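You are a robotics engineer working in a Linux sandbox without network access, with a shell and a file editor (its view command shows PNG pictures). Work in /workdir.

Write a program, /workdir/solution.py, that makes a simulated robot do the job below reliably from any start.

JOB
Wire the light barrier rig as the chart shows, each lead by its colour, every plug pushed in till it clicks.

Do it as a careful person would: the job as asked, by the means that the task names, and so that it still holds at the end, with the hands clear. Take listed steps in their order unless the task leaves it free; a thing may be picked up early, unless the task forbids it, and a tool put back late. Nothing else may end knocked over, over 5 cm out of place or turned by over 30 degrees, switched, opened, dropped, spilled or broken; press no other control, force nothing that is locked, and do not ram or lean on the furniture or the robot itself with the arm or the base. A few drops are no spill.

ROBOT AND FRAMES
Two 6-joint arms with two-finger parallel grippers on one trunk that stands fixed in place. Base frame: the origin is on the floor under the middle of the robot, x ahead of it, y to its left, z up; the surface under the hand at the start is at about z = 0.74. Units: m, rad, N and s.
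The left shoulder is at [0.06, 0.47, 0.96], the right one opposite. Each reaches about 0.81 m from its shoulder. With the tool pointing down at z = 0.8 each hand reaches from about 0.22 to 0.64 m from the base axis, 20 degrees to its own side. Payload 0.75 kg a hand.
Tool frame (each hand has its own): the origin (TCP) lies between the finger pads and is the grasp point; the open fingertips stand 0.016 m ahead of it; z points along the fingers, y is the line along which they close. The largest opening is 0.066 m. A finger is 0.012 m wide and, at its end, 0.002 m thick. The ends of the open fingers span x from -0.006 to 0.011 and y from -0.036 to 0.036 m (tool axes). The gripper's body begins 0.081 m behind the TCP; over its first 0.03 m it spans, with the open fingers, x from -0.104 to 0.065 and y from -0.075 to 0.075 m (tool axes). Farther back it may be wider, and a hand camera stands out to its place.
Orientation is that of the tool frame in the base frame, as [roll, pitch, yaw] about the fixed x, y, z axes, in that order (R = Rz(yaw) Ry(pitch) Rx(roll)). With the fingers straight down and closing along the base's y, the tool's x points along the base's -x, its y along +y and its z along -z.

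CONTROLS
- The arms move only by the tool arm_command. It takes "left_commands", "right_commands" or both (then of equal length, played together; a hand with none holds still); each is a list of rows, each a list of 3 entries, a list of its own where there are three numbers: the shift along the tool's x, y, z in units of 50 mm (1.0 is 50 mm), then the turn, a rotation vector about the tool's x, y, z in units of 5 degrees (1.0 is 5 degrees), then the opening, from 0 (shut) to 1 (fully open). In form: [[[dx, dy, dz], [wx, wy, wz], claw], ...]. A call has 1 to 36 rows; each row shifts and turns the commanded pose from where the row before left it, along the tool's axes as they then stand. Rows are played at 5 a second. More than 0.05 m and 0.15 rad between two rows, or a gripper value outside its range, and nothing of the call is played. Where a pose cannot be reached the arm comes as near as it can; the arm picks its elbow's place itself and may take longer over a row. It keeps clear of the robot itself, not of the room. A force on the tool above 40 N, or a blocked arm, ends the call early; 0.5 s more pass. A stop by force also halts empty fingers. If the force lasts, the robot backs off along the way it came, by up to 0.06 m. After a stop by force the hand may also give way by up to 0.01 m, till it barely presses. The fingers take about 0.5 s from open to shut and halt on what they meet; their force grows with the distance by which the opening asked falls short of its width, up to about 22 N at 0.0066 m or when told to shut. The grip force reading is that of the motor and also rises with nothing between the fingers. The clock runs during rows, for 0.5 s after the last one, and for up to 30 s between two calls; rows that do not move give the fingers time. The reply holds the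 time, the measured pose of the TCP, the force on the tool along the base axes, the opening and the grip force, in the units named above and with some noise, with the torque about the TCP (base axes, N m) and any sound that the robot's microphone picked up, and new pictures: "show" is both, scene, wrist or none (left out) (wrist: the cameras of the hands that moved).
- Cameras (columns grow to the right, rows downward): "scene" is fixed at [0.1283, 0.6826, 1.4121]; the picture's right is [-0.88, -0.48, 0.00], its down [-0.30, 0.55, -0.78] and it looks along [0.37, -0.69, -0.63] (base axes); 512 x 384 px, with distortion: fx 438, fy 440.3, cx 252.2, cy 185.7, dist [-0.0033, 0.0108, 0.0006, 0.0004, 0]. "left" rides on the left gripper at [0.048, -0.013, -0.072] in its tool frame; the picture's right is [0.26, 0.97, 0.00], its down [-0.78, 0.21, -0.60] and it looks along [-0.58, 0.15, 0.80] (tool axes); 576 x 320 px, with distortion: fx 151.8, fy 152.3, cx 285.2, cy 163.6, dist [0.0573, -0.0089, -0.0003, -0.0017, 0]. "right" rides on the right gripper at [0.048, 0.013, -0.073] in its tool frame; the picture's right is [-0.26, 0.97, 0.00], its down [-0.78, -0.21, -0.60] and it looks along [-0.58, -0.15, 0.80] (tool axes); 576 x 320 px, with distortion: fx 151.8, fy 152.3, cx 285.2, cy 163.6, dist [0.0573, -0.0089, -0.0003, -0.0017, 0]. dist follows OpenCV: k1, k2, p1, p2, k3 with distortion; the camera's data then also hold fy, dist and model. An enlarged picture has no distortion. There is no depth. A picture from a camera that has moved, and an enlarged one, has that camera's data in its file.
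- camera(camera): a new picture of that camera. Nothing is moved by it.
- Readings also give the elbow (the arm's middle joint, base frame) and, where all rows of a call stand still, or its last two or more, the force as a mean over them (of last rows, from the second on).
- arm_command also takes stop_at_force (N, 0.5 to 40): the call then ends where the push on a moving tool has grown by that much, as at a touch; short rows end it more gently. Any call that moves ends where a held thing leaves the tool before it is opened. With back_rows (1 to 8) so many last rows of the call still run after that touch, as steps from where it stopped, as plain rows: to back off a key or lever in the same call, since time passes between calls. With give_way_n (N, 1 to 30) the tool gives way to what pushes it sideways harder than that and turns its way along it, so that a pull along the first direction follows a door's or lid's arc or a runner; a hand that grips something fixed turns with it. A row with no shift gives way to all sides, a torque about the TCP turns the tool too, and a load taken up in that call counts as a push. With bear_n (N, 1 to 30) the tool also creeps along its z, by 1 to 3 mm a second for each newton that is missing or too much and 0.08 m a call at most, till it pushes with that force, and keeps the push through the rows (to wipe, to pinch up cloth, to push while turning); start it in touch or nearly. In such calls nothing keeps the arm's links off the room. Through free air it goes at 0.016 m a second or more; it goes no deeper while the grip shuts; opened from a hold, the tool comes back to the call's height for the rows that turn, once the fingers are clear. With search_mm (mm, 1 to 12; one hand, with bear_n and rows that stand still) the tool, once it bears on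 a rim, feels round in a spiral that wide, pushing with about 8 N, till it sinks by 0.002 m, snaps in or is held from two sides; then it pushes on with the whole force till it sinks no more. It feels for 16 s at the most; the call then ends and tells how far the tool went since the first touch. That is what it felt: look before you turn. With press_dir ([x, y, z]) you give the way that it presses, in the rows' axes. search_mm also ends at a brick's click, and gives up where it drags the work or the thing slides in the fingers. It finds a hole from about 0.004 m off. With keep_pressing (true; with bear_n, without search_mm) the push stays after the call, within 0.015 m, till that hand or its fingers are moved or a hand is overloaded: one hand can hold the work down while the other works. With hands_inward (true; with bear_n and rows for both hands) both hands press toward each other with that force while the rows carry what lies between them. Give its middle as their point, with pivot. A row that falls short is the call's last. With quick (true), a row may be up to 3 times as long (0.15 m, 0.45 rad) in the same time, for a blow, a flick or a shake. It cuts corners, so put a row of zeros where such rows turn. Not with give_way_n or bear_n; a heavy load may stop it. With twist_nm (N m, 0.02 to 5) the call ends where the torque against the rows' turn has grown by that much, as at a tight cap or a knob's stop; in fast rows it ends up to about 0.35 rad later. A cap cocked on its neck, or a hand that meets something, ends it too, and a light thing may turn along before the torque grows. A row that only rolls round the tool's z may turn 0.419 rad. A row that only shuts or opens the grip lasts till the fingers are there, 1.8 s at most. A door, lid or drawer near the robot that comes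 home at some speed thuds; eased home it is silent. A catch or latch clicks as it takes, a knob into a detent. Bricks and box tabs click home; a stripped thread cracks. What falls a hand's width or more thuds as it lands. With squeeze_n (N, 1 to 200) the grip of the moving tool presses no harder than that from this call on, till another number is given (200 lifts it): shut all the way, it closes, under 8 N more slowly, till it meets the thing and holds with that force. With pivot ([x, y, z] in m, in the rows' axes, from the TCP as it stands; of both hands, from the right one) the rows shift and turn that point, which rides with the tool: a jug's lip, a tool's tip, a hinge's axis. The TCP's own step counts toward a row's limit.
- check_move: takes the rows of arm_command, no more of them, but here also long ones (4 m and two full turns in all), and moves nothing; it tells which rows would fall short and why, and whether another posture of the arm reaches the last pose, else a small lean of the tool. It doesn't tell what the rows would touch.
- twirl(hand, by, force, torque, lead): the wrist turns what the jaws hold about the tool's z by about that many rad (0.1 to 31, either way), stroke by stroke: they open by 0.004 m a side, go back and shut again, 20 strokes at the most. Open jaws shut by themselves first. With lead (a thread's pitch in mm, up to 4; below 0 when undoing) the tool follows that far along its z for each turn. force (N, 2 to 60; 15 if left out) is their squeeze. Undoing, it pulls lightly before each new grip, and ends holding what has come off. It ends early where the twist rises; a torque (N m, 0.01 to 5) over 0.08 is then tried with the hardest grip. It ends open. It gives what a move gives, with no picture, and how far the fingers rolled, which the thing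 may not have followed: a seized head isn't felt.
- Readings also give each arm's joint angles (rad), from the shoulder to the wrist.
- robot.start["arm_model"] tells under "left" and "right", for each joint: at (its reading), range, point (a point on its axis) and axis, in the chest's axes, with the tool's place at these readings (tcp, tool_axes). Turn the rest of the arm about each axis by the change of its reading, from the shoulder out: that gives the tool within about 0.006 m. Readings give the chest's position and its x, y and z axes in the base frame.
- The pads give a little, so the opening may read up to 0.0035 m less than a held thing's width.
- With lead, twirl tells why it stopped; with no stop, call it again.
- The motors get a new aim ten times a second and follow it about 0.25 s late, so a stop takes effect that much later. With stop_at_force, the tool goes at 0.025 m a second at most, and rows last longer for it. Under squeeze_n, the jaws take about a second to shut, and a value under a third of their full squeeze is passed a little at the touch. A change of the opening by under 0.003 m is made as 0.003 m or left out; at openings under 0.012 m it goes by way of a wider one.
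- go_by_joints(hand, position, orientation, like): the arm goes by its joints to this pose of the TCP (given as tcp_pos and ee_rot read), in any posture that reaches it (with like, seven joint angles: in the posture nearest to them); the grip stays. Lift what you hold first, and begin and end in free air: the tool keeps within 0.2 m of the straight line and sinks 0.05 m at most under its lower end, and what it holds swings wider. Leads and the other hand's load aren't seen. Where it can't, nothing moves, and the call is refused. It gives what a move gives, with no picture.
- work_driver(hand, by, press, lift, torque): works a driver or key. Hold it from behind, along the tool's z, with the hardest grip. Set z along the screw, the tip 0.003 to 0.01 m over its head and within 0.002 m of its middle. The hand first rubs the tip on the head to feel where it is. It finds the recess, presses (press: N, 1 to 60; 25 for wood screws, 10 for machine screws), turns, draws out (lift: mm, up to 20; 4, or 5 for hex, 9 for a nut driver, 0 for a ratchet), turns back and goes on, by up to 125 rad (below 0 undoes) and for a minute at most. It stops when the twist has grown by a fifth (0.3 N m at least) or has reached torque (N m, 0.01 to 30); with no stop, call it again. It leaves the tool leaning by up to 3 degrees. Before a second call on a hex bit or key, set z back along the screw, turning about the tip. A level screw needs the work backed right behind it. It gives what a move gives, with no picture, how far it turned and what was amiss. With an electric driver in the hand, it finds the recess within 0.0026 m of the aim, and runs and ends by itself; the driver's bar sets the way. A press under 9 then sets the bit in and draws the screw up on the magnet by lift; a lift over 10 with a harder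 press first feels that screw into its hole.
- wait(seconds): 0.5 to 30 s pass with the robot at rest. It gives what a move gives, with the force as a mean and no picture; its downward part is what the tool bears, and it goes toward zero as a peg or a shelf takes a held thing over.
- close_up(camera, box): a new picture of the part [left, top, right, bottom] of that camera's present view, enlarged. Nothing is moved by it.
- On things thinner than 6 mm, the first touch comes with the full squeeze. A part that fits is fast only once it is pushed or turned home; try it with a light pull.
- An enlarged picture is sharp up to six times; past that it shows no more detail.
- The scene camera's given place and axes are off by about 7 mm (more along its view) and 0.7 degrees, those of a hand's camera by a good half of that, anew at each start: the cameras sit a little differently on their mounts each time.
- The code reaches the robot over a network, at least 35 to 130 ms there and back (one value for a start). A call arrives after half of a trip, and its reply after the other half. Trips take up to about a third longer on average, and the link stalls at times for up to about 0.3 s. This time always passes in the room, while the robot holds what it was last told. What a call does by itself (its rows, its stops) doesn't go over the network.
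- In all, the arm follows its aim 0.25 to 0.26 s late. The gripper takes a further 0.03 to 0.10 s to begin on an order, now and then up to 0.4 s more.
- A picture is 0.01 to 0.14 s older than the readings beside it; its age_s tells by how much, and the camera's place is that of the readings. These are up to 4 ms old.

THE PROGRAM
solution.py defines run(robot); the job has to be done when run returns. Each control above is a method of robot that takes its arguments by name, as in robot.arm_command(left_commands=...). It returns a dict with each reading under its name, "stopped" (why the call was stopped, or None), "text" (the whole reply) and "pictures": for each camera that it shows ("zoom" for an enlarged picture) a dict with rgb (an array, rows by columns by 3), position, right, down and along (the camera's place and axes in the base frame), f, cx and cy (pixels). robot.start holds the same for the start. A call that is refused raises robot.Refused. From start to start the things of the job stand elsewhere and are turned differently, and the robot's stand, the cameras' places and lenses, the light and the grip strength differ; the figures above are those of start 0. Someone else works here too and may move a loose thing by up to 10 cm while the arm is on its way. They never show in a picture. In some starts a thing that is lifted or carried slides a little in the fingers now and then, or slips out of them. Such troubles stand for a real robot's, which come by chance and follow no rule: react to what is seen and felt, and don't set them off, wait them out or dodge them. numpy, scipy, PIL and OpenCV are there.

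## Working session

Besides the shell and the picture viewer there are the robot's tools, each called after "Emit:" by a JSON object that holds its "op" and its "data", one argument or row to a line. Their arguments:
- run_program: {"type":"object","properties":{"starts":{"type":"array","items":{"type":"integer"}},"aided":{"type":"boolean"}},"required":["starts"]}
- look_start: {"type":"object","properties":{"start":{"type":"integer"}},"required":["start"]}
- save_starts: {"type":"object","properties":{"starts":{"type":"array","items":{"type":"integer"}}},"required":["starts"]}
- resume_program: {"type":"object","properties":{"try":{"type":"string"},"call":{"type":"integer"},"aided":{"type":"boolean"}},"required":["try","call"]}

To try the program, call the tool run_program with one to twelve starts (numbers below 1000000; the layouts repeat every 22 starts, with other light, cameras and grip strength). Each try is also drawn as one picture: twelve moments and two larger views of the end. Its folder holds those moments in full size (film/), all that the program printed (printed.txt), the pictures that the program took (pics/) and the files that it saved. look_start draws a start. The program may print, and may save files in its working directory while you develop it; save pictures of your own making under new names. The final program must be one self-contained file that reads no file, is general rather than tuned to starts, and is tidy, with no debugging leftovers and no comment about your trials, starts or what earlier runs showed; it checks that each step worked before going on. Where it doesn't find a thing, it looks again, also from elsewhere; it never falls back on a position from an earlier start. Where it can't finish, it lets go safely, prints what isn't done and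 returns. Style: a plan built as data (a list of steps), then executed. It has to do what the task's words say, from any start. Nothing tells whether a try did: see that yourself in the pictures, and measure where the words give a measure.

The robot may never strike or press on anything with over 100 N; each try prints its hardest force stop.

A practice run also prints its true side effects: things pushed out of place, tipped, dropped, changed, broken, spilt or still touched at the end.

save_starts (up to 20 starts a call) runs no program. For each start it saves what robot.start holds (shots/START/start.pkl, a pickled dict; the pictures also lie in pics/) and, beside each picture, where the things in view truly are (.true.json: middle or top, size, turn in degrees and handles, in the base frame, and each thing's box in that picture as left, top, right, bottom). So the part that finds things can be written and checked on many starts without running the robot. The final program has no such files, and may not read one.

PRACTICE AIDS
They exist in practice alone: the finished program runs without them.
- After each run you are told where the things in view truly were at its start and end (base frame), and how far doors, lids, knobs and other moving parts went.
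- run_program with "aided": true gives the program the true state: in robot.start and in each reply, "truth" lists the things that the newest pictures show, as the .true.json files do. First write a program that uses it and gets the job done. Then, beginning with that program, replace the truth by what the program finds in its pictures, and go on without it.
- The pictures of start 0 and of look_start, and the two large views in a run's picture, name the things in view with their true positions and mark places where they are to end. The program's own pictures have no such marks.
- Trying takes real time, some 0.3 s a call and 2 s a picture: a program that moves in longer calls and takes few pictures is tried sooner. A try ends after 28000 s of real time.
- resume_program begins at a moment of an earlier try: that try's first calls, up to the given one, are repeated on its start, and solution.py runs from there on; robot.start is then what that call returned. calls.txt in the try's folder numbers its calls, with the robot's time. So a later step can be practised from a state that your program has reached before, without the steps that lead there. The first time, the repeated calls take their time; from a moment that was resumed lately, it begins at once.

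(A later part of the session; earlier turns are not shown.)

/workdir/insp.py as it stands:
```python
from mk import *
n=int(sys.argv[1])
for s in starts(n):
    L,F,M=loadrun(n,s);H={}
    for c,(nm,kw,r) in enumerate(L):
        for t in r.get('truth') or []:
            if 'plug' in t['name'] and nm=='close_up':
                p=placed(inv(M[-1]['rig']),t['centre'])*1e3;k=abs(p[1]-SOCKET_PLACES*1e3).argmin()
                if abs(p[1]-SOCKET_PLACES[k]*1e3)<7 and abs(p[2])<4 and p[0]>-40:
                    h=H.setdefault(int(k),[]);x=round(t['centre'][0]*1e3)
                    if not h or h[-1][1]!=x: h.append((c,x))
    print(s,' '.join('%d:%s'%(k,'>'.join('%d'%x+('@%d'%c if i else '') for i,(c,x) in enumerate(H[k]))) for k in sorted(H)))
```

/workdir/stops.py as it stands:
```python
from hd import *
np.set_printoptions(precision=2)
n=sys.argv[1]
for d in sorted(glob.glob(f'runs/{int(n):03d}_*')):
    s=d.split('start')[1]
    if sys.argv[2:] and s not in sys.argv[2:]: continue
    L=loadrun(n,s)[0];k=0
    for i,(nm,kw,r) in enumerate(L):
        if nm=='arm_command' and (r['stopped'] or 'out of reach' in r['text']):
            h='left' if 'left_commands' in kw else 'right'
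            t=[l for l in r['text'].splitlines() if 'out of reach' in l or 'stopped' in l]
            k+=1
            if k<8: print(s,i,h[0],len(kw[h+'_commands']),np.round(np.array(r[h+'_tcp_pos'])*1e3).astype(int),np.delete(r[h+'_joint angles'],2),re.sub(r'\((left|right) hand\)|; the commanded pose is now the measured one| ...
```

```bash
cd /workdir && cat src/0_dev.py src/a_geom.py src/b_arm.py src/c_see.py
```

```text
DEBUG=[]
"""Wire the light barrier rig as its chart shows.

The hands first measure the sockets, which also calibrates their joints and cameras, and read the
chart. From that a plan is built as a list of steps, and each step is carried out and checked.
"""
import copy
import itertools
import re
from collections import Counter
from dataclasses import astuple, dataclass
from typing import Callable

import cv2
import numpy as np
from numpy.linalg import inv, norm
from scipy.optimize import least_squares
from scipy.spatial.transform import Rotation
from scipy.special import ndtr

MM = 0.001
DEG = np.pi / 180
UP = np.array([0.0, 0.0, 1.0])
TABLE = 0.74
MAT_COLOUR = np.array([106.0, 140.0, 122.0])

# The rig: a row of level sockets, each marked by a thin bright ring.
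SOCKET_HEIGHT = TABLE + 36 * MM
RING_RADIUS = 5.61 * MM
RING_WIDTH = 0.65 * MM
PORT_PITCH = 48 * MM
SOCKET_NAMES = ("SENDER", "RECEIVER", "port 1", "port 2", "port 3", "port 4", "VALVE", "LAMP")
SOCKET_PLACES = np.array([315, 195, 72, 24, -24, -72, -195, -315]) * MM
DEVICE_HEIGHTS = np.array([64, 64, 64, 64, 64, 64, 88, 104]) * MM
PORTS = (2, 3, 4, 5)

# A plug, measured back from its tip: pin, metal nut, coloured body, boot.
PLUG_RADIUS = 7.5 * MM
NUT_FRONT, BODY_FRONT, BODY_BACK, PLUG_LENGTH = 10.75 * MM, 22 * MM, 53.4 * MM, 65 * MM
HOME_DEPTH = 10.5 * MM
CABLE_LENGTH = 0.56
LYING_HEIGHT = TABLE + PLUG_RADIUS
COLOURS = ("yellow", "orange", "black", "purple")


class Setback(Exception):
    """An action did not have the effect that it should."""


# ---------------------------------------------------------------------------------- geometry

def unit(v):
    v = np.asarray(v, float)
    return v / norm(v, axis=-1, keepdims=True)


def rotation(vector):
    return Rotation.from_rotvec(vector).as_matrix()


def heading(yaw):
    return np.array([np.cos(yaw), np.sin(yaw), 0.0])


def yaw_of(v):
    return np.arctan2(v[1], v[0])


def wrapped(angle):
    return (angle + np.pi) % (2 * np.pi) - np.pi


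def frame(origin, axes=np.eye(3)):
    pose = np.eye(4)
    pose[:3, :3], pose[:3, 3] = axes, origin
    return pose


def pointing(origin, direction):
    """The frame whose x is the given direction and whose y is level."""
    ahead, left = unit(direction), unit(np.cross(UP, direction))
    return frame(origin, np.column_stack([ahead, left, np.cross(ahead, left)]))


def attitude(yaw, pitch=0.0, roll=0.0):
    """Tool axes for fingers that point down, swung forward by pitch and to the left by roll."""
    return Rotation.from_euler("ZXY", [yaw, roll, -pitch]).as_matrix() @ np.diag([-1.0, 1.0, -1.0])


def placed(pose, points):
    return np.asarray(points) @ pose[:3, :3].T + pose[:3, 3]


def shifted(pose, shift):
    return frame(pose[:3, 3] + shift, pose[:3, :3])


def nudged(pose, twist):
    """The pose shifted by twist[:3] and turned about its own origin by twist[3:]."""
    return frame(pose[:3, 3] + twist[:3], rotation(twist[3:]) @ pose[:3, :3])


def twist_between(start, end):
    return np.r_[end[:3, 3] - start[:3, 3], Rotation.from_matrix(end[:3, :3] @ start[:3, :3].T).as_rotvec()]


def plane_grid(centre, across, down, width, height, cell):
    """The points of a rectangle in space, laid out like the pixels of a picture."""
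    u, v = (cell * (np.arange(n) - (n - 1) / 2) for n in (round(width / cell), round(height / cell)))
    return centre + u[None, :, None] * across + v[:, None, None] * down


def lattice(*axes):
    return np.stack(np.meshgrid(*axes, indexing="ij"), -1).reshape(-1, len(axes))


class View:
    """A hand camera's picture, with its lens and its pose."""

    def __init__(self, picture, arm):
        self.rgb = (picture["rgb"] * arm.colour_gain).astype(np.float32)
        self.focal = np.array([picture["f"], picture.get("fy") or picture["f"]])
        self.centre = np.array([picture["cx"], picture["cy"]])
        self.radial = picture.get("dist", (0.0, 0.0))[:2]
        axes = Rotation.from_matrix(np.column_stack([picture[key] for key in ("right", "down", "along")]))
        self.read_pose = frame(picture["position"], axes.as_matrix())
        self.arm, self.joints, self.read_tool = arm, arm.joints, arm.read_pose
        self.opening = arm.reading("opening")
        self.locate()

    def locate(self):
        """Work out where the tool and the camera truly were, by the arm's present calibration."""
        self.tool = self.arm.corrected(self.read_tool, self.joints)
        self.pose = self.tool @ self.arm.mount_error() @ inv(self.read_tool) @ self.read_pose
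        self.origin, self.axes = self.pose[:3, 3], self.pose[:3, :3]

    def project(self, points):
        local = (points - self.origin) @ self.axes
        flat = np.clip(local[..., :2] / np.maximum(local[..., 2:], 1e-4), -9, 9)
        r2 = np.minimum((flat * flat).sum(-1, keepdims=True), 5.0)
        return flat * (1 + r2 * (self.radial[0] + r2 * self.radial[1])) * self.focal + self.centre

    def rays(self, pixels):
        flat = (np.asarray(pixels, float) - self.centre) / self.focal
        return unit(np.concatenate([flat, np.ones_like(flat[..., :1])], -1) @ self.axes.T)

    def on_plane(self, pixels, point, normal):
        rays = self.rays(pixels)
        return self.origin + rays * ((point - self.origin) @ normal / (rays @ normal))[..., None]

    def shows(self, points):
        pixels = self.project(points)
        return ((pixels >= 1) & (pixels <= np.array(self.rgb.shape[1::-1]) - 2)).all(-1)

    def shows_freely(self, points, margin=1.5 * MM):
        """Which points are in the picture and not behind one of the hand's own fingers."""
        eye = placed(inv(self.tool), self.origin) - FINGER_APEX
        rays, free = (points - self.origin) @ self.tool[:3, :3], self.shows(points)
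        for back in np.arange(0, 61, 12) * MM:
            share = (-back - eye[2]) / np.maximum(rays[..., 2], 1e-6)
            x, y = eye[0] + share * rays[..., 0], eye[1] + share * rays[..., 1]
            free &= (share > 1) | (x > 0.3 * back + margin) | (abs(y) < self.opening / 2 + 0.1 * back - margin)
        return free

    def sample(self, pixels, image=None):
        return cv2.remap(self.rgb if image is None else image, pixels.astype(np.float32), None,
                         cv2.INTER_LINEAR, borderMode=cv2.BORDER_REPLICATE)

    def pixel_size(self, point):
        return (point - self.origin) @ self.axes[:, 2] / self.focal[0]

    def flatten(self, grid):
        """The picture redrawn on a plane grid."""
        middle = grid[len(grid) // 2, grid.shape[1] // 2]
        blur = np.clip(0.5 * norm(grid[0, 1] - grid[0, 0]) / self.pixel_size(middle), 0.4, 3.0)
        return self.sample(self.project(grid), cv2.GaussianBlur(self.rgb, (0, 0), blur))


# -------------------------------------------------------------------------------------- arms

FULL_OPENING = 66 * MM
FINGER_APEX = np.array([8.7, 0.0, 16.0]) * MM
JOINT_STIFFNESS = np.array([70.0, 220.0, 300.0, 70.0, 135.0, 10.0])
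JOINT_DROOP = np.array([0.0, -7.0, 2.0, -4.0, -2.0, 1.0]) * 1e-3
JOINT_FRICTION = np.array([1.5, 13.0, 6.5, 2.0, 3.0, 3.0]) * 1e-3
ALL_JOINTS, STIFF_ELBOW = [0, 1, 2, 3, 4, 5], [0, 1, 4]


class Chain:
    """The kinematics of one arm."""

    def __init__(self, start, side):
        model, chest = start["arm_model"][side], np.array(start["chest position"])
        self.used = [i for i, axis in enumerate(model["axis"]) if np.any(axis)]
        self.axes = unit(np.array(model["axis"])[self.used])
        self.points = np.array(model["point"])[self.used] + chest
        self.rest = np.array(model["at"])[self.used]
        self.limits = np.array(model["range"])[self.used]
        self.tool = frame(model["tcp"] + chest, Rotation.from_matrix(np.transpose(model["tool_axes"])).as_matrix())

    def pose_and_jacobian(self, joints):
        axes, points, link = [], [], np.eye(4)
        for axis, point, turn in zip(self.axes, self.points, rotation(self.axes * (joints - self.rest)[:, None])):
            axes.append(link[:3, :3] @ axis)
            points.append(placed(link, point))
            link = link @ frame(point - turn @ point, turn)
        pose = link @ self.tool
        return pose, np.hstack([np.cross(axes, pose[:3, 3] - points), axes]).T

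    def pose(self, joints):
        return self.pose_and_jacobian(joints)[0]

    def solve(self, goal, joints=None):
        """The joint angles, elbow up, that put the tool at the goal; None if there are none."""
        if joints is None:
            sense, bearing = self.axes[0, 2], yaw_of(goal[:3, 3] - self.points[0])
            swivel = wrapped(bearing - yaw_of(np.cross(goal[:3, 1], UP)))
            joints = np.array([sense * bearing, 0.4, 1.7, 0.0, 1.0, sense * swivel])
        for _ in range(30):
            pose, jacobian = self.pose_and_jacobian(joints)
            miss = twist_between(pose, goal)
            if norm(miss) < 1e-5:
                return joints
            step = np.linalg.solve(jacobian.T @ jacobian + 1e-6 * np.eye(6), jacobian.T @ miss)
            joints = joints + step * min(1.0, 0.4 / norm(step))
        return None

    def leeway(self, goal):
        """How far (rad) the joints stay from their stops, a stretched elbow and a straight wrist."""
        joints = self.solve(goal)
        if joints is None:
            return -1.0
        return min((joints - self.limits[:, 0]).min(), (self.limits[:, 1] - joints).min(),
                   joints[2] - 0.5, joints[4] - 0.1)


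class Arm:
    """One arm with its gripper and camera. Poses are true ones unless they are called read."""

    def __init__(self, robot, side):
        self.robot, self.side, self.reply = robot, side, robot.start
        self.sign = 1 if side == "left" else -1
        self.chain = Chain(robot.start, side)
        self.joint_errors, self.mount_twist = np.zeros(6), np.zeros(6)
        self.aim, self.goal, self.claw = self.read_pose, self.pose, 1.0
        self.lean, self.heard, self.colour_gain = np.zeros(6), [], np.ones(3)
        self.lens = View(robot.start["pictures"][side], self)

    def reading(self, name):
        return np.array(self.reply[f"{self.side}_{name}"])

    @property
    def joints(self):
        return self.reading("joint angles")[self.chain.used]

    @property
    def read_pose(self):
        return frame(self.reading("tcp_pos"), Rotation.from_euler("xyz", self.reading("ee_rot")).as_matrix())

    @property
    def pose(self):
        return self.corrected(self.read_pose, self.joints)

    @property
    def jacobian(self):
        return self.chain.pose_and_jacobian(self.joints + self.joint_errors)[1]

    def corrected(self, read_pose, joints):
        return self.chain.pose(joints + self.joint_errors) @ inv(self.chain.pose(joints)) @ read_pose

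    def mount_error(self):
        return nudged(frame(FINGER_APEX), self.mount_twist) @ frame(-FINGER_APEX)

    def station(self, x, y, z, yaw, pitch, roll=0):
        """A pose given in m and degrees for the left hand, mirrored for the right."""
        return frame([x, self.sign * y, z], attitude(self.sign * yaw * DEG, pitch * DEG, self.sign * roll * DEG))

    def rows(self, aims):
        """The command rows that lead the commanded pose through the aims."""
        rows = []
        for start, end in zip([self.aim] + aims, aims):
            twist = twist_between(np.eye(4), inv(start) @ end)
            count = int(max(norm(twist[:3]) / 0.045, norm(twist[3:]) / 0.145)) + 1
            shift, turn = twist[:3] / count, twist[3:] / count
            rows += [[(rotation(-i * turn) @ shift / 0.05).tolist(), (turn / (5 * DEG)).tolist(), float(self.claw)]
                     for i in range(count)]
        return rows

    def steer(self, aims, **options):
        rows = self.rows(aims)
        for first in range(0, len(rows), 36):
            self.reply = self.robot.arm_command(**{f"{self.side}_commands": rows[first:first + 36]},
                                                show="none", **options)
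            self.heard += re.findall(r"\w+", str(self.reply.get("heard", "")))
            if self.reply["stopped"] or "out of reach" in self.reply["text"]:
                self.aim, self.goal = self.read_pose, self.pose
                raise Setback(self.reply["stopped"] or f"the {self.side} hand fell short")
        self.aim = aims[-1]

    def route(self, goals, stride):
        """Aims on straight lines through the goals, leading each joint by what its friction takes."""
        joints, aims = self.joints, []
        for goal in goals:
            first, last = joints, self.chain.solve(goal)
            if last is None:
                raise Setback(f"the {self.side} hand cannot reach that far")
            last = last - self.joint_errors
            start, end = self.chain.pose(first)[:3, 3], self.chain.pose(last)[:3, 3]
            count = int(max(norm(end - start) / stride, abs(last - first).max() / 0.12)) + 1
            for share in np.arange(1, count + 1) / count:
                between = first + share * (last - first)
                on_line = frame(start + share * (end - start), self.chain.pose(between)[:3, :3])
                solved = self.chain.solve(on_line, between)
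                before, joints = joints, between if solved is None else solved
                self.lean_toward(joints - before)
                aims.append(self.chain.pose(joints + JOINT_DROOP + JOINT_FRICTION * self.lean))
        return aims

    def lean_toward(self, turns):
        """Note which way (-1 to 1) each joint is driven against its friction, and give the change."""
        before, self.lean = self.lean, np.clip(self.lean + turns / 0.002, -1, 1)
        return self.lean - before

    def move(self, *goals, stride=35 * MM):
        self.steer(self.route(goals, stride))
        self.goal = goals[-1]

    def edge_to(self, goal, gain=0.5):
        """A short move that also makes up for a share of what the last one missed."""
        miss = twist_between(self.pose, self.goal)
        step = twist_between(self.goal, goal) + miss * min(gain, 10 * MM / max(norm(miss[:3]), MM))
        reversal = 0.8 * JOINT_FRICTION * self.lean_toward(np.linalg.solve(self.jacobian, step))
        self.steer([nudged(self.aim, step + self.jacobian @ reversal)])
        self.goal = goal

    def press(self, direction, forces, moving):
        """Add each of the forces in turn to the present push, following what gives way with the moving joints.

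        The other joints only bear their load, so their friction stays out of the force reading.
        """
        aim, start, joints, jacobian = self.aim, self.pose[:3, 3], self.joints, self.jacobian
        turns = np.zeros(6)
        turns[moving] = np.linalg.solve(jacobian[:len(moving), moving], np.r_[direction, 0, 0, 0][:len(moving)])
        reversal, self.lean = JOINT_FRICTION * (np.sign(turns) - self.lean), np.sign(turns)
        for force in forces:
            advance = (self.pose[:3, 3] - start) @ direction
            lead = reversal + advance * turns + force * direction @ jacobian[:3] / JOINT_STIFFNESS
            self.steer([nudged(aim, twist_between(self.chain.pose(joints), self.chain.pose(joints + lead)))])
            yield force

    def relax(self):
        """Stay in place and stop pushing."""
        self.lean = np.zeros(6)
        self.steer([self.chain.pose(self.joints + JOINT_DROOP)])
        self.goal = self.pose

    def set_opening(self, width):
        self.claw = width / FULL_OPENING
        self.steer([self.aim] * 2)

    def zoom(self, box):
        reply = self.robot.close_up(camera=self.side, box=[float(edge) for edge in box])
        return View(reply["pictures"]["zoom"], self)

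    def present_view(self):
        """The camera's whole field as it stands now, without a new picture."""
        view = copy.copy(self.lens)
        view.read_pose = self.read_pose @ inv(view.read_tool) @ view.read_pose
        view.joints, view.read_tool, view.opening = self.joints, self.read_pose, self.reading("opening")
        view.locate()
        return view

    def look_at(self, points):
        """An enlarged picture that takes in all the points."""
        pixels = self.present_view().project(np.asarray(points))
        size = np.array(self.lens.rgb.shape[1::-1])
        half = size * np.clip((np.ptp(pixels, axis=0) / size).max(), 1 / 6, 0.9) / 2
        middle = np.clip((pixels.min(0) + pixels.max(0)) / 2, half, size - half)
        return self.zoom(np.r_[middle - half, middle + half])

    def look_around(self, point, radius):
        return self.look_at(point + radius * np.vstack([np.eye(3), -np.eye(3)]))

    def look_wide(self):
        """The two enlarged halves of the strip that the fingers leave free."""
        height, width = self.lens.rgb.shape[:2]
        return [self.zoom([left, 0, left + width / 2, height / 2]) for left in (0, width / 2)]


# ------------------------------------------------------------------------- colours and edges

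def ramp(value, none, full):
    return np.clip((value - none) / (full - none), 0, 1).astype(np.float32)


def classify(rgb, ground):
    """For each pixel, from 0 to 1, how much it looks like each material; ground is the backdrop's brightness."""
    logs = np.log(rgb + 8)
    red, blue, light = logs[..., 0] - logs[..., 1], logs[..., 2] - logs[..., 1], rgb.max(-1) / ground
    grey = ramp(abs(red), 0.2, 0.1) * ramp(abs(blue), 0.35, 0.2)
    black = ramp(light, 0.75, 0.55) * ramp(abs(red), 0.22, 0.12) * ramp(abs(blue), 0.4, 0.25)
    return {"yellow": ramp(blue, -0.3, -0.6) * ramp(red, -0.15, 0.0) * ramp(red, 0.42, 0.3),
            "orange": ramp(red, 0.3, 0.42) * ramp(blue, -0.1, -0.3),
            "purple": ramp(blue, 0.15, 0.4) * ramp(red, 0.02, 0.2),
            "black": black,
            "bright": grey * ramp(light, 0.6, 0.85),
            "mat": ramp(red, -0.1, -0.17) * ramp(abs(blue + 0.12), 0.3, 0.2) * ramp(rgb[..., 1], 40, 55) * (1 - black)}


def mosaic(views, grid):
    """The views joined on a plane grid, which cells they show, and from where each cell was seen."""
    image, eyes = np.zeros((2, *grid.shape), np.float32)
    nearest = np.full(grid.shape[:2], np.inf)
    for view in views:
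        distance = np.where(view.shows_freely(grid), norm(grid - view.origin, axis=-1), np.inf)
        better = distance < nearest
        image[better], eyes[better], nearest[better] = view.flatten(grid)[better], view.origin, distance[better]
    return image, np.isfinite(nearest), eyes


def balance_colours(arm):
    """Set the camera's gains so that the mat, which fills most of its view, has its proper colour."""
    pixels = np.vstack([view.rgb[::4, ::4].reshape(-1, 3) for view in arm.look_wide()])
    mat = pixels[classify(pixels, 255)["mat"] > 0.1]
    if len(mat) > 0.1 * len(pixels):
        arm.colour_gain = arm.colour_gain * MAT_COLOUR / np.median(mat, axis=0)


def edge_normals(view, points, tangents):
    pixels = view.project(points)
    along = unit(view.project(points + 0.1 * MM * tangents) - pixels)
    return pixels, along, along[:, ::-1] * [-1, 1]


def snap_outline(view, image, outline, state, spread, reaches):
    """Adjust the state till outline(state), points with their tangents, lies on the image's edges.

    spread is how far the state is expected to be from zero, and reaches are the distances over
    which edges are sought, round by round. Also gives the share of points that found their edge.
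    """
    image = cv2.GaussianBlur(image, (0, 0), 0.9)
    for reach in reaches:
        points, tangents = outline(state)
        pixels, along, normals = edge_normals(view, points, tangents)
        span = max(2.5, reach / view.pixel_size(points.mean(0)))
        offsets = np.arange(-span - 1, span + 1.01, 0.25)
        across = pixels[:, None] + offsets[:, None] * normals[:, None]
        profiles = np.mean([view.sample(across + slide * along[:, None], image) for slide in (-2, 0, 2)], axis=0)
        slopes = norm(np.atleast_3d(profiles[:, 8:] - profiles[:, :-8]), axis=2)
        offsets = offsets[4:-4]
        peaks = (slopes * np.exp(-(offsets / span) ** 2)).argmax(1)
        strength = slopes[np.arange(len(peaks)), peaks]
        crest = np.maximum(slopes - 0.7 * strength[:, None], 1e-6) * (abs(offsets - offsets[peaks, None]) < 3)
        edges = pixels + np.average(np.broadcast_to(offsets, crest.shape), 1, crest)[:, None] * normals
        weights = ramp(strength, 3, 15) * view.shows(points)

        def misses(trial):
            return ((view.project(outline(trial)[0]) - edges) * normals).sum(1)

        state = least_squares(lambda trial: np.r_[np.arcsinh(misses(trial) / (0.1 * span)) * weights, trial / spread],
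                              state, x_scale=spread, max_nfev=15).x
    return state, np.mean((abs(misses(state)) < 1.5) & (weights > 0.3))


def finger_outline(opening):
    """Points and tangents, in the tool frame, on the fingertips' edges as the camera sees them."""
    corners = np.array([[14.7, 15.8, -15], [8.7, 1.6, 16], [8.7, 0, 16], [-1.2, 0, 16], [-12.6, 3.2, -15]]) * MM
    points, tangents = [], []
    for side, (first, last) in itertools.product((1, -1), ((0, 1), (2, 3), (3, 4))):
        start, end = (corners[[first, last]] + [0, opening / 2, 0]) * [1, side, 1]
        points += list(np.linspace(start, end, 12)[1:-1])
        tangents += [side * unit(end - start)] * 10
    return np.array(points), np.array(tangents)


def camera_shift(views):
    """How far the camera sits from its given place, from pictures of the open fingers before changing backdrops."""
    view = views[0]
    backdrop = np.max([cv2.GaussianBlur(each.rgb.max(-1), (0, 0), 0.7) for each in views], axis=0)
    backdrop = np.clip(backdrop, 40, 150)
    points, tangents = finger_outline(FULL_OPENING)

    def outline(shift):
        return placed(view.tool, points + view.arm.mount_twist[:3] - shift), tangents @ view.tool[:3, :3].T

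    trials = lattice(*[np.arange(-16, 16.1, 1.25) * MM] * 3)
    pixels, normals = view.project(outline(trials[:, None])[0]), edge_normals(view, *outline(0))[2]
    contrast = view.sample(pixels + 3 * normals, backdrop) - view.sample(pixels - 3 * normals, backdrop)
    shift, support = snap_outline(view, backdrop, outline, trials[contrast.sum(1).argmax()],
                                  np.full(3, 10 * MM), (1.5 * MM, 0.7 * MM))
    DEBUG.append(support)  #dev
    return shift if support > 0.5 else None
```

```bash
cd /workdir && cat src/d_rig.py src/e_plugs.py src/f_grips.py
```

```text
# ----------------------------------------------------------------------------------- the rig

def find_ring(view, guess, inward, width, height):
    """The most ring-like spot in a window on the rig's front."""
    cell = 0.5 * MM
    grid = plane_grid(guess, np.cross(inward, UP), -UP, width + 16 * MM, height + 16 * MM, cell)
    light = np.log(view.flatten(grid).sum(-1) + 30)
    spokes = []
    for angle in np.arange(16) * np.pi / 8:
        def at(radius):
            shift = np.float32([[1, 0, -radius * np.cos(angle) / cell], [0, 1, -radius * np.sin(angle) / cell]])
            return cv2.warpAffine(light, shift, light.shape[::-1], borderMode=cv2.BORDER_REPLICATE)
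        spokes.append(np.maximum(at(RING_RADIUS - 0.3 * MM), at(RING_RADIUS + 0.4 * MM))
                      - np.maximum.reduce([at(0), at(2 * MM), at(3.6 * MM)]))
    score = np.sort(spokes, axis=0)[1:6].mean(0) * view.shows(grid)
    return grid[np.unravel_index(score.argmax(), score.shape)], score.max()


def fit_ring(view, guess, inward, width=24 * MM, height=24 * MM):
    """The centre of the socket near the guess, its distance judged by its size; None if none shows."""
    centre, score = find_ring(view, guess, inward, width, height)
    if score < 0.08:
        return None
    for _ in range(2):
        pixel = view.pixel_size(centre)
        span = np.arange(-int(14 * MM / pixel), int(14 * MM / pixel) + 1, max(1, int(0.25 * MM / pixel)))
        pixels = lattice(span, span) + view.project(centre).astype(int)
        spots = view.on_plane(pixels, centre, inward)
        near = view.shows(spots) & (abs(norm(spots - centre, axis=1) - RING_RADIUS) < 1.4 * MM + 1.5 * pixel)
        if near.sum() < 40:
            return None
        rays, seen = view.rays(pixels[near]), view.rgb[pixels[near, 1], pixels[near, 0]]
        shading = np.c_[np.ones(len(rays)), unit(spots[near] - centre) @ pointing(centre, inward)[:3, 1:3]]

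        def misfit(state):
            middle = centre + state[:3] * MM - view.origin
            outside = norm(rays * (middle @ inward / (rays @ inward))[:, None] - middle, axis=1) - RING_RADIUS
            zones = ndtr((outside[:, None] + [1.0, RING_WIDTH / 2, -RING_WIDTH / 2]) / (pixel * np.exp(state[3])))
            basis = (zones[:, :, None] * shading[:, None]).reshape(len(rays), -1)
            return (seen - basis @ np.linalg.lstsq(basis, seen, rcond=None)[0]).ravel()

        fit = least_squares(misfit, np.zeros(4), method="lm", diff_step=1e-4, max_nfev=100)
        centre = centre + fit.x[:3] * MM
        if not 0.03 < view.pixel_size(centre) * view.focal[0] < 0.8:
            return None
    unexplained = fit.fun.var() / seen.var(0).mean()
    DEBUG.append((score, unexplained, np.exp(fit.x[3])))  #dev
    return centre if unexplained < 0.5 else None


def find_block(views):
    """Roughly where the yellow block is, or None."""
    grid = plane_grid(np.array([0.55, 0.0, SOCKET_HEIGHT]), -heading(90 * DEG), -heading(0), 0.9, 0.5, 3 * MM)
    image, seen, _ = mosaic(views, grid)
    yellow = (classify(image, 255)["yellow"] * seen > 0.5).astype(np.uint8)
    count, labels, stats, _ = cv2.connectedComponentsWithStats(cv2.erode(yellow, np.ones((7, 7), np.uint8)))
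    return grid[labels == 1 + stats[1:, cv2.CC_STAT_AREA].argmax()].mean(0) if count > 1 else None


def find_ports(view):
    """The block's four ports from left to right: the lowest even row of dark spots on yellow."""
    yellow = classify(cv2.GaussianBlur(view.rgb, (0, 0), 0.8), 255)["yellow"] > 0.5
    if not yellow.any():
        return None
    yellow &= view.rgb[..., 0] > 0.55 * np.median(view.rgb[yellow, 0])
    _, _, stats, middles = cv2.connectedComponentsWithStats((~yellow).astype(np.uint8))
    spots = view.on_plane(middles, SOCKET_HEIGHT * UP, UP)
    areas = stats[:, cv2.CC_STAT_AREA] * (view.pixel_size(spots) / RING_RADIUS) ** 2 / np.pi
    spots = sorted(spots[(areas > 0.3) & (areas < 2)], key=lambda spot: -spot[1])
    rows = []
    for row in itertools.combinations(spots, 4):
        gaps = np.diff(row, axis=0)
        if np.ptp(gaps, axis=0).max() < 0.15 * PORT_PITCH and abs(norm(gaps[1]) / PORT_PITCH - 1) < 0.25:
            rows.append(np.array(row))
    return min(rows, key=lambda row: row[:, 0].mean(), default=None)


def read_chart(views, rig):
    """The lead colour for each socket from left to right, or None.

    Under the chart's row of devices eight lines hang side by side, one from each socket. Scan
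    lines across the paper that cut just eight thin strokes, two of each colour, vote on their order.
    """
    votes = Counter()
    for slope in np.arange(-12, 13, 3) * DEG:
        axes = rig.pose[:3, :3] @ rotation([slope, 0, 0])
        grid = plane_grid(placed(rig.pose, [0.13, 0, 0.12]), -axes[:, 1], -axes[:, 2], 0.9, 0.3, MM)
        image, seen, _ = mosaic(views, grid[::3])
        white = np.percentile(image[seen].min(-1), 97) if seen.any() else 255
        paper = (image.min(-1) > 0.6 * white) & (image.min(-1) > 0.7 * image.max(-1))
        kinds = classify(image, 0.8 * white)
        likeness = np.stack([kinds[colour] * (0.3 if colour == "black" else 1) for colour in COLOURS], -1)
        for blank, row in zip(paper, likeness):
            changes = np.flatnonzero(np.diff(blank)) + 1
            strokes = [row[start:end].sum(0) for start, end in zip(changes, changes[1:])
                       if not blank[start] and 2 <= end - start <= 12]
            found = tuple(COLOURS[stroke.argmax()] for stroke in strokes if stroke.max() > 0.3)
            if sorted(found) == sorted(COLOURS * 2):
                votes[found] += 1
    DEBUG.append(votes)  #dev
    return next((found for found, count in votes.most_common(1) if count >= 3), None)


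class Rig:
    """The row of sockets. Its frame lies amid the block's ports, with x pointing into them."""

    def __init__(self, ports):
        self.pose = pointing(ports.mean(0), np.cross(ports[0] - ports[-1], UP))

    @property
    def inward(self):
        return self.pose[:3, 0]

    @property
    def sockets(self):
        return self.pose[:3, 3] + SOCKET_PLACES[:, None] * self.pose[:3, 1]

    def local(self, points):
        return placed(inv(self.pose), points)


def calibrate(rig, arms, sightings):
    """Fit the rig's place, the joints' zero errors and the cameras' turns to (view, socket, pixel) sightings."""
    def adopt(state):
        rig.pose = pointing([*state[:2], SOCKET_HEIGHT], heading(state[2]))
        for arm, errors in zip(arms, state[3:].reshape(len(arms), -1)):
            arm.joint_errors, arm.mount_twist[3:] = errors[:6].copy(), errors[6:]
        for view, _, _ in sightings:
            view.locate()

    def misfit(state):
        adopt(state)
        misses = [(view.project(rig.sockets[socket]) - pixel) / view.focal for view, socket, pixel in sightings]
        return np.r_[np.arcsinh(np.ravel(misses) / 0.002), state[3:] / usual]

    usual = np.tile([20, 10, 10, 35, 20, 40, 6, 6, 6], len(arms)) * 1e-3
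    start = np.r_[rig.pose[:2, 3], yaw_of(rig.inward),
                  np.ravel([np.r_[arm.joint_errors, arm.mount_twist[3:]] for arm in arms])]
    fit = least_squares(misfit, start, x_scale=0.01, ftol=1e-4, max_nfev=30)
    adopt(fit.x)
    return np.sinh(fit.fun[:2 * len(sightings)]) * 2  #dev

# --------------------------------------------------------------------------------- the plugs
# A plug's pose has its origin at the tip and its x along the way that the plug points.

TRACE_STEP = 8 * MM
ABOUT_TURN = frame(np.zeros(3), rotation(np.pi * UP))


class Map:
    """A patch of the table seen from above, with what each spot of it looks like."""

    def __init__(self, views, pose, length, width, cell):
        self.pose, self.cell = pose, cell
        self.grid = plane_grid(pose[:3, 3], pose[:3, 0], pose[:3, 1], length, width, cell)
        image, self.seen, self.eyes = mosaic(views, self.grid)
        self.image = image  #dev
        mat = classify(image, 255)["mat"] * self.seen
        window = (int(0.08 / cell),) * 2
        ground = (cv2.blur(image[..., 1] * mat, window) + 0.01 * MAT_COLOUR[1]) / (cv2.blur(mat, window) + 0.01)
        self.kinds = {name: likeness * self.seen for name, likeness in classify(image, ground).items()}

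    def share(self, kinds, points):
        """How much of the table at these points, or at each row of them, looks like one of the kinds."""
        cells = placed(inv(self.pose), points)[..., :2] / self.cell + (np.array(self.seen.shape[::-1]) - 1) / 2
        rows = cells.reshape(-1, *cells.shape[-2:]).astype(np.float32)
        return sum(cv2.remap(self.kinds[kind], rows, None, cv2.INTER_LINEAR).mean(1).reshape(cells.shape[:-2])
                   for kind in kinds)

    def shown_at(self, point):
        """Where on the map a point above the table shows."""
        sights = unit(self.grid - self.eyes)
        misses = np.where(self.seen, norm(np.cross(point - self.eyes, sights), axis=-1), np.inf)
        return self.grid[np.unravel_index(misses.argmin(), misses.shape)]

    def flanks(self, kinds, plug, lengthwise, sideways):
        """The lesser of the kinds' shares in two strips, given in mm, to the left and right of a plug."""
        strip = lattice(np.arange(*lengthwise), np.arange(*sideways), [0]) * MM
        return self.share(kinds, placed(plug, [strip, strip * [1, -1, 1]])).min()

    def cable_near(self, colour, guess, shifts, turns, stretch):
        """The best match for a stretch (mm) of cable along the guess, shifted aside and turned, and its share."""
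        poses = [guess @ frame([0, shift * MM, 0], rotation(turn * DEG * UP)) for shift, turn in lattice(shifts, turns)]
        line, beside = (lattice(np.arange(*stretch), sides, [0]) * MM for sides in ([-1, 1], [-7, 7]))
        shares = (self.share([colour], np.array([placed(pose, line) for pose in poses]))
                  - 0.7 * self.share([colour], np.array([placed(pose, beside) for pose in poses])))
        best = (shares - abs(lattice(shifts, turns)) @ [0.01, 0.003]).argmax()
        return poses[best], shares[best]

    def trace(self, colour, start):
        """Poses along the cable that runs on from the start, as far as it shows."""
        course, hidden = [start], 0
        while hidden < 7 and len(course) < CABLE_LENGTH / TRACE_STEP:
            pose, share = self.cable_near(colour, course[-1] @ frame([TRACE_STEP, 0, 0]),
                                          np.arange(-1 - 2 * hidden, 2 + 2 * hidden), np.arange(-40, 41, 5), (0, 18))
            hidden = 0 if share > 0.25 else hidden + 1
            course.append(course[-1] @ frame([TRACE_STEP, 0, 0]) if hidden else pose)
        return course[:len(course) - hidden]

    def plugs(self, colour, where):
        """The poses of what looks like a plug of that colour in the cells given, the likeliest first."""
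        span = np.arange(-int(30 * MM / self.cell), int(30 * MM / self.cell) + 1) * self.cell
        x, y = np.meshgrid(span, span)
        middle, turns, scores = (BODY_FRONT + BODY_BACK) / 2, np.arange(0, 360, 7.5) * DEG, []
        for turn in turns:
            back, aside = middle - x * np.cos(turn) - y * np.sin(turn), y * np.cos(turn) - x * np.sin(turn)

            def cover(kind, first, last, offset, half_width):
                inside = np.minimum.reduce([back - first, last - back, half_width - abs(aside - offset)])
                weights = ramp(inside, -self.cell / 2, self.cell / 2)
                return cv2.filter2D(self.kinds[kind], -1, weights / weights.sum())

            nut = NUT_FRONT, BODY_FRONT - MM, 0, PLUG_RADIUS - 2 * MM
            body = cover(colour, BODY_FRONT, BODY_BACK, 0, PLUG_RADIUS - MM)
            flanks = [cover(colour, BODY_FRONT, BODY_BACK, side * (PLUG_RADIUS + 3 * MM), 2 * MM) for side in (1, -1)]
            scores.append(body * (1 + 0.5 * cover("bright", *nut)) - 0.3 * cover(colour, *nut)
                          - 0.6 * np.minimum(*flanks) - 0.15 * np.maximum(*flanks))
        best, score, found = np.argmax(scores, axis=0), np.max(scores, axis=0) * where, []
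        while score.max() > 0.75 and len(found) < 4:
            cell = np.unravel_index(score.argmax(), score.shape)
            direction = self.pose[:3, :3] @ heading(turns[best[cell]])
            plug = pointing(self.grid[cell] + middle * direction, direction)
            if self.flanks(["mat"], plug, (-70, -10), (9, 35)) > 0.1:
                found.append(plug)
                DEBUG.append(score.max())  #dev
            local = placed(inv(plug), self.grid)
            score[(abs(local[..., 0] + middle) < 30 * MM) & (abs(local[..., 1]) < 11 * MM)] = 0
        DEBUG.append(-score.max())  #dev
        return found


def on_plug(pose, eye, back, share, radius=PLUG_RADIUS):
    """Points on the plug's mantle, so far back from the tip and so far round toward the contour seen from eye."""
    local = placed(inv(pose), eye)
    angle = np.arctan2(local[2], local[1]) + share * np.arccos(PLUG_RADIUS / norm(local[1:]))
    return placed(pose, np.column_stack([-back, radius * np.cos(angle), radius * np.sin(angle)]))


def fit_plug(view, guess, colour, spread):
    """The pose of the plug near the guess, or None if there is none.

    spread is how far it may be off: along, aside and up (mm), in pitch and in yaw (degrees).
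    """
    spread = np.multiply(spread, [MM, MM, MM, DEG, DEG])
    pivot = frame([-(BODY_FRONT + BODY_BACK) / 2, 0, 0])
    mat = classify(view.rgb, 255)["mat"] > 0.5
    kinds = classify(cv2.GaussianBlur(view.rgb, (0, 0), 2), np.median(np.r_[view.rgb[mat, 1], MAT_COLOUR[1]]))

    def posed(state):
        return guess @ nudged(pivot, np.insert(state, 3, 0)) @ inv(pivot)

    def look(kind, states, backs, shares, radius=PLUG_RADIUS):
        back, share = lattice(np.multiply(backs, MM), shares).T

        def spots(state):
            return on_plug(posed(state), view.origin, back, share, radius)

        motions = np.array([spots(step) - spots(-step) for step in np.diag(spread)]) / 2
        pixels = view.project(spots(0 * spread) + np.tensordot(states / spread, motions, 1))
        return view.sample(pixels, kinds[kind]).mean(1)

    def likeness(states):
        body = look(colour, states, (23.5, 26, 32, 40, 46, 50), (-0.6, -0.3, 0, 0.3, 0.6))
        nut = [(12.5, 15, 18, 20.5), (-0.4, -0.2, 0, 0.2, 0.4)]
        flanks = look(colour, states, (26, 34, 42, 46, 50), (-1, 1), PLUG_RADIUS + 2 * MM)
        return body - 0.5 * flanks + 0.5 * (look("bright", states, *nut) - look(colour, states, *nut))

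    steps = [np.arange(-int(2.5 * size / step), int(2.5 * size / step) + 1) * step
             for size, step in zip(spread, [1.5 * MM, 1.5 * MM, 3 * MM, 8 * DEG, 5 * DEG])]
    trials = lattice(*steps)
    state = trials[(likeness(trials) - 0.02 * ((trials / spread) ** 2).sum(1)).argmax()]

    sides = lattice(np.linspace(NUT_FRONT + 1.5 * MM, BODY_BACK - 3 * MM, 22), [-1, 1])
    back, share = np.vstack([sides, lattice([NUT_FRONT, BODY_FRONT], np.linspace(-0.75, 0.75, 11))]).T
    free = view.shows_freely(on_plug(posed(state), view.origin, back, share), margin=0)
    back, share = back[free], share[free]
    if len(back) < 20:
        return None

    def outline(trial):
        points, lengthwise = on_plug(posed(trial), view.origin, back, share), abs(share) == 1
        further = on_plug(posed(trial), view.origin, back + MM * lengthwise, share + 0.01 * ~lengthwise)
        return points, unit(further - points)

    state, support = snap_outline(view, view.rgb, outline, state, spread, np.array([2, 1.2, 0.6, 0.4]) * MM)
    DEBUG.append((view, outline(state)[0], state, support, likeness(state[None])[0]))  #dev
    return posed(state) if support > 0.45 and likeness(state[None])[0] > 0.5 else None


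# ------------------------------------------------------------------------------------- grips

HOVER_OPENING = 38 * MM
USUAL_BACK = 31 * MM
GRIP_PLACES = np.r_[16:47:3, 72, 78, 84] * MM
GRIP_ATTITUDES = lattice((20, 30, 42, 0, -15), (0, 8, -8, 17, -17, 26, -26, 35, -35), (0, 180)) * DEG
PAD_MIDDLE = 3 * MM
FINGERTIPS = lattice([-1.2, 8.7], [-10.5, 10.5], [16]) * MM
HAND_HULL = MM * np.vstack(
    [lattice(np.linspace(-104, 65, 12), np.linspace(-75, 75, 11), [-81, -130]),
     lattice([30, 56], [-38, 0, 38], [-62])]
    + [lattice([-1.2 - 0.37 * up, 8.7 + 0.19 * up], np.array([-1, 1]) * (13.6 + 0.44 * up), [16 - up])
       for up in range(0, 97, 8)])
PLUG_ROOM = lattice(np.arange(-75, 11, 3), np.arange(-27, 28, 3), [0]) * MM
STAND_FRONT, STAND_TOP = 0.176, 0.86


@dataclass(frozen=True)
class Grip:
    """How a hand takes a plug: how far back from its tip, at what pitch and roll, and turned how far from its line.

    With back at zero, it takes a spot of bare cable instead.
    """
    back: float
    pitch: float
    roll: float = 0.0
    turn: float = 0.0

    def tool(self, plug, gap=0.0):
        """The tool's pose, gap mm short of where its fingertips reach almost as low as a level plug's underside."""
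        axes = attitude(yaw_of(plug[:3, 0]) + self.turn, self.pitch, self.roll)
        lowest = ((FINGERTIPS - [PAD_MIDDLE, 0, 0]) @ axes[2]).min()
        depth = (lowest + PLUG_RADIUS - 1 * MM) / axes[2, 2]
        return frame(placed(plug, [-self.back, 0, 0]) - axes @ [PAD_MIDDLE, 0, depth + gap * MM], axes)

    @property
    def held(self):
        """The plug's pose in the tool's frame, for a grip along its line."""
        return inv(Grip(self.back, self.pitch).tool(np.eye(4)))

    @property
    def opening(self):
        """How wide the fingers stand as they come down round the plug, or round the cable behind it."""
        return 24 * MM if 0 < self.back < PLUG_LENGTH else 17 * MM

    def fits_opening(self, opening):
        """Whether the fingers have closed as far as they should."""
        return 12 * MM < opening < 15.5 * MM if 0 < self.back < PLUG_LENGTH else 1 * MM < opening < 9 * MM

    def footprint(self, plug):
        """The spots of the table that the fingertips come down on and sweep over."""
        sides = self.opening / 2 / MM + np.array([-2.5, -1, 1, 3])
        spots = lattice(np.linspace(-8, 8, 9), np.r_[-sides, sides], [0]) * MM
        return placed(plug @ frame([-self.back, 0, 0]), spots)


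@dataclass(frozen=True)
class Approach:
    """The arm that pushes a plug in, and the pitch and roll of its hand."""
    arm: Arm
    pitch: float
    roll: float

    def takes(self, arm, grip):
        """Whether a plug in this grip can be pushed in without being laid down first."""
        return (arm is self.arm and grip.turn == 0 and np.isclose(grip.pitch, self.pitch)
                and abs(grip.roll) < 10 * DEG and 24 * MM < grip.back < 42 * MM)


def pushing_pose(tip, inward, roll, held):
    """The tool's pose that puts a plug, given in the tool's frame, at the tip's place, pointing inward."""
    return pointing(tip, inward) @ frame(np.zeros(3), rotation([roll, 0, 0])) @ inv(held)


def stand_clearance(tool):
    points = placed(tool, HAND_HULL)
    return np.maximum(points[:, 0] - STAND_FRONT, points[:, 2] - STAND_TOP).min()


def headroom(tool, rig, seated):
    """How far the hand at this pose stays from the rig, the chart and the seated plugs."""
    points = placed(tool, HAND_HULL)
    x, y, z = rig.local(points).T[..., None]
    aside = abs(y - SOCKET_PLACES)
    devices = np.maximum(np.maximum(-x, aside - 32 * MM), points[:, 2:] - TABLE - DEVICE_HEIGHTS)
    plugs = np.maximum(-x - PLUG_LENGTH, np.maximum(aside, z) - PLUG_RADIUS)[:, sorted(seated)]
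    return min(devices.min(), plugs.min(initial=1.0), 70 * MM - x.max())
```

```bash
cd /workdir && python stops.py 24; python insp.py 24; cat tr.py; cat maps.py; cat pics.py; cat mk.py; cat hd.py; cat devtail.py
```

```text
1 191 r 1 [498 -17 786] [ 0.82  1.06  0.75 -0.05  1.08  0.86] stopped in row 1 : the force on the tool passed its limit at 40 N 
1 434 r 20 [ 376 -141  873] [ 0.83  0.27  1.92 -0.12  0.56  0.26] stopped in row 6 : the force on the tool passed its limit at 40 N 
10 96 l 30 [331 195 926] [ 0.44  0.32  1.8   0.75  1.38 -1.11] stopped in row 7 : the held thing left the tool
10 442 l 28 [374  72 851] [ 1.02  0.77  1.12 -0.31  1.43  2.17] stopped in row 5 : the held thing left the tool
14 460 r 26 [ 345 -120  876] [ 0.78  0.28  1.92  0.43  0.65 -0.95] stopped in row 6 : the force on the tool passed its limit at 41 N 
19 327 r 7 [ 447 -310  808] [ 0.4   0.31  2.26 -2.16  0.01  2.5 ] right hand out of reach, approached as far as the arm can: row 6 (row 6: joint 6 at its end (1 is at the shoulder); short by 0.002 m and 0.052 rad)
19 591 r 10 [ 348 -101  857] [ 1.07  0.43  1.73 -0.51  0.86  1.3 ] stopped in row 8 : the held thing left the tool
20 405 r 9 [406  -2 788] [ 1.05  0.84  1.23 -0.47  0.84  1.38] stopped in row 9 : the force on the tool passed its limit at 40 N 
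5 340 r 11 [406  -6 871] [ 0.92  0.65  1.28  0.05  0.86 -0.24] stopped in row 6 : the force on the tool passed its limit at 40 N 
5 341 r 13 [408 -11 872] [ 0.91  0.64  1.3   0.04  0.85 -0.19] stopped in row 3 : the force on the tool passed its limit at 40 N 
5 402 r 22 [ 423 -110  958] [ 0.72  0.41  1.36  0.17  1.16 -0.56] stopped in row 10 : the force on the tool passed its limit at 40 N 
5 403 r 20 [414 -95 970] [ 0.86  0.46  1.23 -0.12  1.29  0.22] stopped in row 11 : the force on the tool passed its limit at 40 N 
7 383 r 1 [547 -66 788] [ 0.72  0.97  0.97 -0.13  0.84  0.84] stopped in row 1 : the force on the tool passed its limit at 40 N 
7 513 r 15 [360 -84 881] [ 1.06  0.3   1.97 -1.01  0.43  2.57] stopped in row 7 : the held thing left the tool
7 534 r 14 [410 -74 856] [ 0.97  0.85  0.95 -0.33  1.51  1.94] stopped in row 9 : the arm was blocked
7 559 l 18 [332   2 876] [ 1.06  0.54  1.45 -0.05  0.85  0.05] stopped in row 5 : the held thing left the tool
0 0:545 1:545 2:545 3:545 4:544 5:545 6:545 7:545
1 0:494 1:495 2:495 3:495 4:495 5:495 6:495 7:495>494@442
3 0:445 1:445 2:445 3:445 4:445 5:445 6:445 7:445
5 0:545>543@323>545@677 1:545 2:545 3:545>544@323>545@628 4:545>540@409>545@717 5:545 6:545 7:545>542@409>545@589
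6 0:546>544@350>545@534 1:545 2:545 3:545>544@350 4:545 5:545>544@476 6:545 7:544
7 0:545>544@327>543@393>545@583 1:545 2:545 3:545 4:545 5:545 6:544 7:544
8 4:545 5:545 6:545
10 0:495 1:495 2:495 3:495 4:495 5:495 6:494 7:495
14 0:445 1:445 2:445 3:445 4:445 5:445 6:445 7:446
19 0:445 1:445 2:445 3:445 4:446>445@298 5:445 6:446 7:446
20 0:494 1:495 2:495 3:495 4:495 5:496 6:495 7:495
21 0:445>442@345>445@609 1:445 2:445 3:445 4:445 5:445 6:445 7:445
from aims import *
np.set_printoptions(precision=0)
for a in sys.argv[2:]:
    s,r=a.split(':');lo,hi=map(int,r.split('-'));L=loadrun(sys.argv[1],s)[0];O=aims(sys.argv[1],s);ch={h:Chain(L[0][2],h) for h in('left','right')}
    for i in range(lo,hi+1):
        if i in O:
            o=O[i];h=o['h'];r=L[i][2]
            print(s,i,h[0],o['n'],re.sub(r'\.? +',' ','%s aim %s F %s'%(np.array(r[h+'_tcp_pos'])*1e3,None if o['qa'] is None else ch[h].pose(o['qa'])[:3,3]*1e3,o['F'])),'op %.1f'%(r[h+'_opening']*1e3),r.get('heard') or '',(r['stopped'] or '')[11:60])
from hd import *
import os
if os.path.exists('v/a.png'):os.remove('v/a.png')
ims=[];lab=[]
for a in sys.argv[4:]:
    s,r=a.split(':')
    for k in r.split(','):
        im=cv2.imread(rundir(sys.argv[3],s)+'/map%03d.jpg'%int(k))[...,::-1]
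        ims.append(np.ascontiguousarray(np.rot90(im[25:-35])));lab.append(f'{s}:{k}')
vis.grid(ims,'v/a.png',int(sys.argv[1]),float(sys.argv[2]),lab)
from hd import *
import os
if os.path.exists('v/a.png'):os.remove('v/a.png')
ims=[];lab=[];cols=int(sys.argv[1]);scale=float(sys.argv[2])
for a in sys.argv[3:]:
    run,rng=a.split(':');n,s=run.split('_');F=zoomfiles(n,s)
    for r in rng.split(','):
        if r[0]=='m':
            ims.append(cv2.imread(rundir(n,s)+'/map%03d.jpg'%int(r[1:]))[...,::-1]);lab.append(f'{s}:{r}');continue
        lo,hi=(r.split('-')*2)[:2]
        for k in range(int(lo),int(hi)+1):
            if k in F: ims.append(cv2.imread(F[k])[...,::-1]);lab.append(f'{s}:{k}')
vis.grid(ims,'v/a.png',cols,scale,lab);print(len(ims),ims[0].shape)
from hd import *
import hd
class J(Job):
    def __init__(s,m):
        s.rig=Rig.__new__(Rig);s.rig.pose=m['rig'];s.seated=m['seated'];s.wiring=tuple('yellow orange orange yellow purple black black purple'.split())
def getmap(n,s,m):
    V=[fitview(n,s,v) for v in m['views']]
    return J(m),(Map(V,frame([0.39,0,LYING_HEIGHT]),.56,1.1,2*MM) if m['pose'] is None else Map(V,m['pose'],.14,.14,MM)),V
def mapat(n,s,call): 
    m=next(m for m in loadrun(n,s)[2] if m['call']==call);return (m,*getmap(n,s,m))
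def starts(n): return sorted(int(d.split('start')[1]) for d in glob.glob(f'/workdir/runs/{int(n):03d}_*'))
import pickle,glob,sys,time,copy
from vis import *
import vis
np.set_printoptions(suppress=True,linewidth=200,precision=3)
for _f in sorted(glob.glob('/workdir/src/*.py')): exec(compile(open(_f).read(),_f,'exec'))
class Fake:
    def __init__(s,start): s.start=start
def load010(s):
    log=pickle.load(open(f'/workdir/runs/010_start{s}/log.pkl','rb'));rb=Fake(log[0][2]);arms={h:Arm(rb,h) for h in('left','right')};V={}
    for i,(h,c,r) in enumerate(log[1:],1):
        if h=='zoom': V[i]=View(r['pictures']['zoom'],arms[c])
        else:
            arms[h].reply=r
            if r['pictures']: V[i]=View(r['pictures'][h],arms[h])
    return arms,V,log
S010=[23,25,26,28,29,30,35,19,20,21,31,32]
def rundir(n,s): return f'/workdir/runs/{int(n):03d}_start{s}'
def loadrun(n,s): return pickle.load(open(rundir(n,s)+'/log.pkl','rb'))
def fitview(n,s,F):
    v=View.__new__(View);vars(v).update(F['view'])
    v.rgb=(cv2.imread(rundir(n,s)+'/pics/%03d_zoom.png'%v.call)[...,::-1]*F['gain']).astype(np.float32);return v
def dots(v,P,im=None,c=(255,0,0)):
    im=np.clip(v.rgb,0,255).astype(np.uint8).copy() if im is None else im
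    for p in v.project(P): cv2.circle(im,tuple(int(x) for x in np.round(p*16)),16,c,-1,cv2.LINE_AA,4)
    return im
import functools
loadrun=functools.lru_cache(4)(loadrun)
@functools.lru_cache(64)
def zoomfiles(n,s):
    F=sorted(glob.glob(rundir(n,s)+'/pics/*_zoom.png'),key=lambda f:int(f.split('/')[-1].split('_')[0]))
    return dict(zip([i for i,l in enumerate(loadrun(n,s)[0]) if l[0]=='close_up'],F))
def fitview(n,s,F):
    v=View.__new__(View);vars(v).update(F['view'])
    v.rgb=(cv2.imread(zoomfiles(n,s)[v.call])[...,::-1]*F['gain']).astype(np.float32);return v


# ---- development harness
import sys, pickle, time, traceback
np.set_printoptions(suppress=True, linewidth=220, precision=1)
LOG = []; FITS = []
class Recorder:
    def __init__(s, robot):
        s.robot = robot; s.start = robot.start; s.Refused = robot.Refused; LOG.append(('start', {}, robot.start))
    def __getattr__(s, name):
        def call(**kw):
            r = getattr(s.robot, name)(**kw)
            q = dict(r); q['pictures'] = {k: {a: b for a, b in p.items() if a != 'rgb'} for k, p in (r.get('pictures') or {}).items()}
            LOG.append((name, kw, q))
            if r.get('stopped') or r.get('heard') or 'out of reach' in r['text']:
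                print('   !!', len(LOG) - 1, r.get('stopped'), r.get('heard'), 'OUT OF REACH' if 'out of reach' in r['text'] else '')
            return r
        return call
def now():
    return '[%d t=%.0f]' % (len(LOG) - 1, next(r['clock'] for _, _, r in LOG[::-1] if 'clock' in r))
def truth_of(colour, pose):
    c = placed(pose, [-.0325, 0, 0])
    T = [np.array(t['centre']) for t in LOG[-1][2].get('truth') or [] if t['name'] == colour + ' plug']
    return min(((t - c) @ pose[:3, :3] * 1e3 for t in T), key=norm, default=None)
MAPS = []
def note_map(job, views, colour, pose=None):
    T = {(t['name'], tuple(t['centre'])) for v in views for t in LOG[v.call][2].get('truth') or [] if 'plug' in t['name']}
    MAPS.append(dict(views=[dict(view={n: x for n, x in vars(v).items() if n not in ('rgb', 'arm')}, gain=v.arm.colour_gain) for v in views],
                     colour=colour, pose=pose, rig=job.rig.pose, seated=set(job.seated), truth=T, call=len(LOG) - 1))
def _wrap(f):
    def g(view, *a, **k):
        DEBUG.clear(); r = f(view, *a, **k)
        d = {n: v for n, v in vars(view).items() if n not in ('rgb', 'arm')}
        FITS.append(dict(f=f.__name__, view=d, gain=view.arm.colour_gain, side=view.arm.side, a=a, k=k, r=r))
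        return r
    return g
_zoom = Arm.zoom
def zoom(s, box):
    v = _zoom(s, box); v.call = len(LOG) - 1; return v
Arm.zoom = zoom
fit_plug = _wrap(fit_plug); fit_ring = _wrap(fit_ring)
_run = run
def run(robot):
    if 'REPLAY' not in globals(): sys.stdout = open('out.txt', 'w', buffering=1)
    t = time.time()
    try: _run(Recorder(robot))
    except Exception: traceback.print_exc(file=sys.stdout)
    finally:
        print('END', now(), 'real %.0f cpu %.0f' % (time.time() - t, time.process_time()))
        if 'REPLAY' not in globals(): pickle.dump((LOG, FITS, MAPS), open('log.pkl', 'wb'))
```

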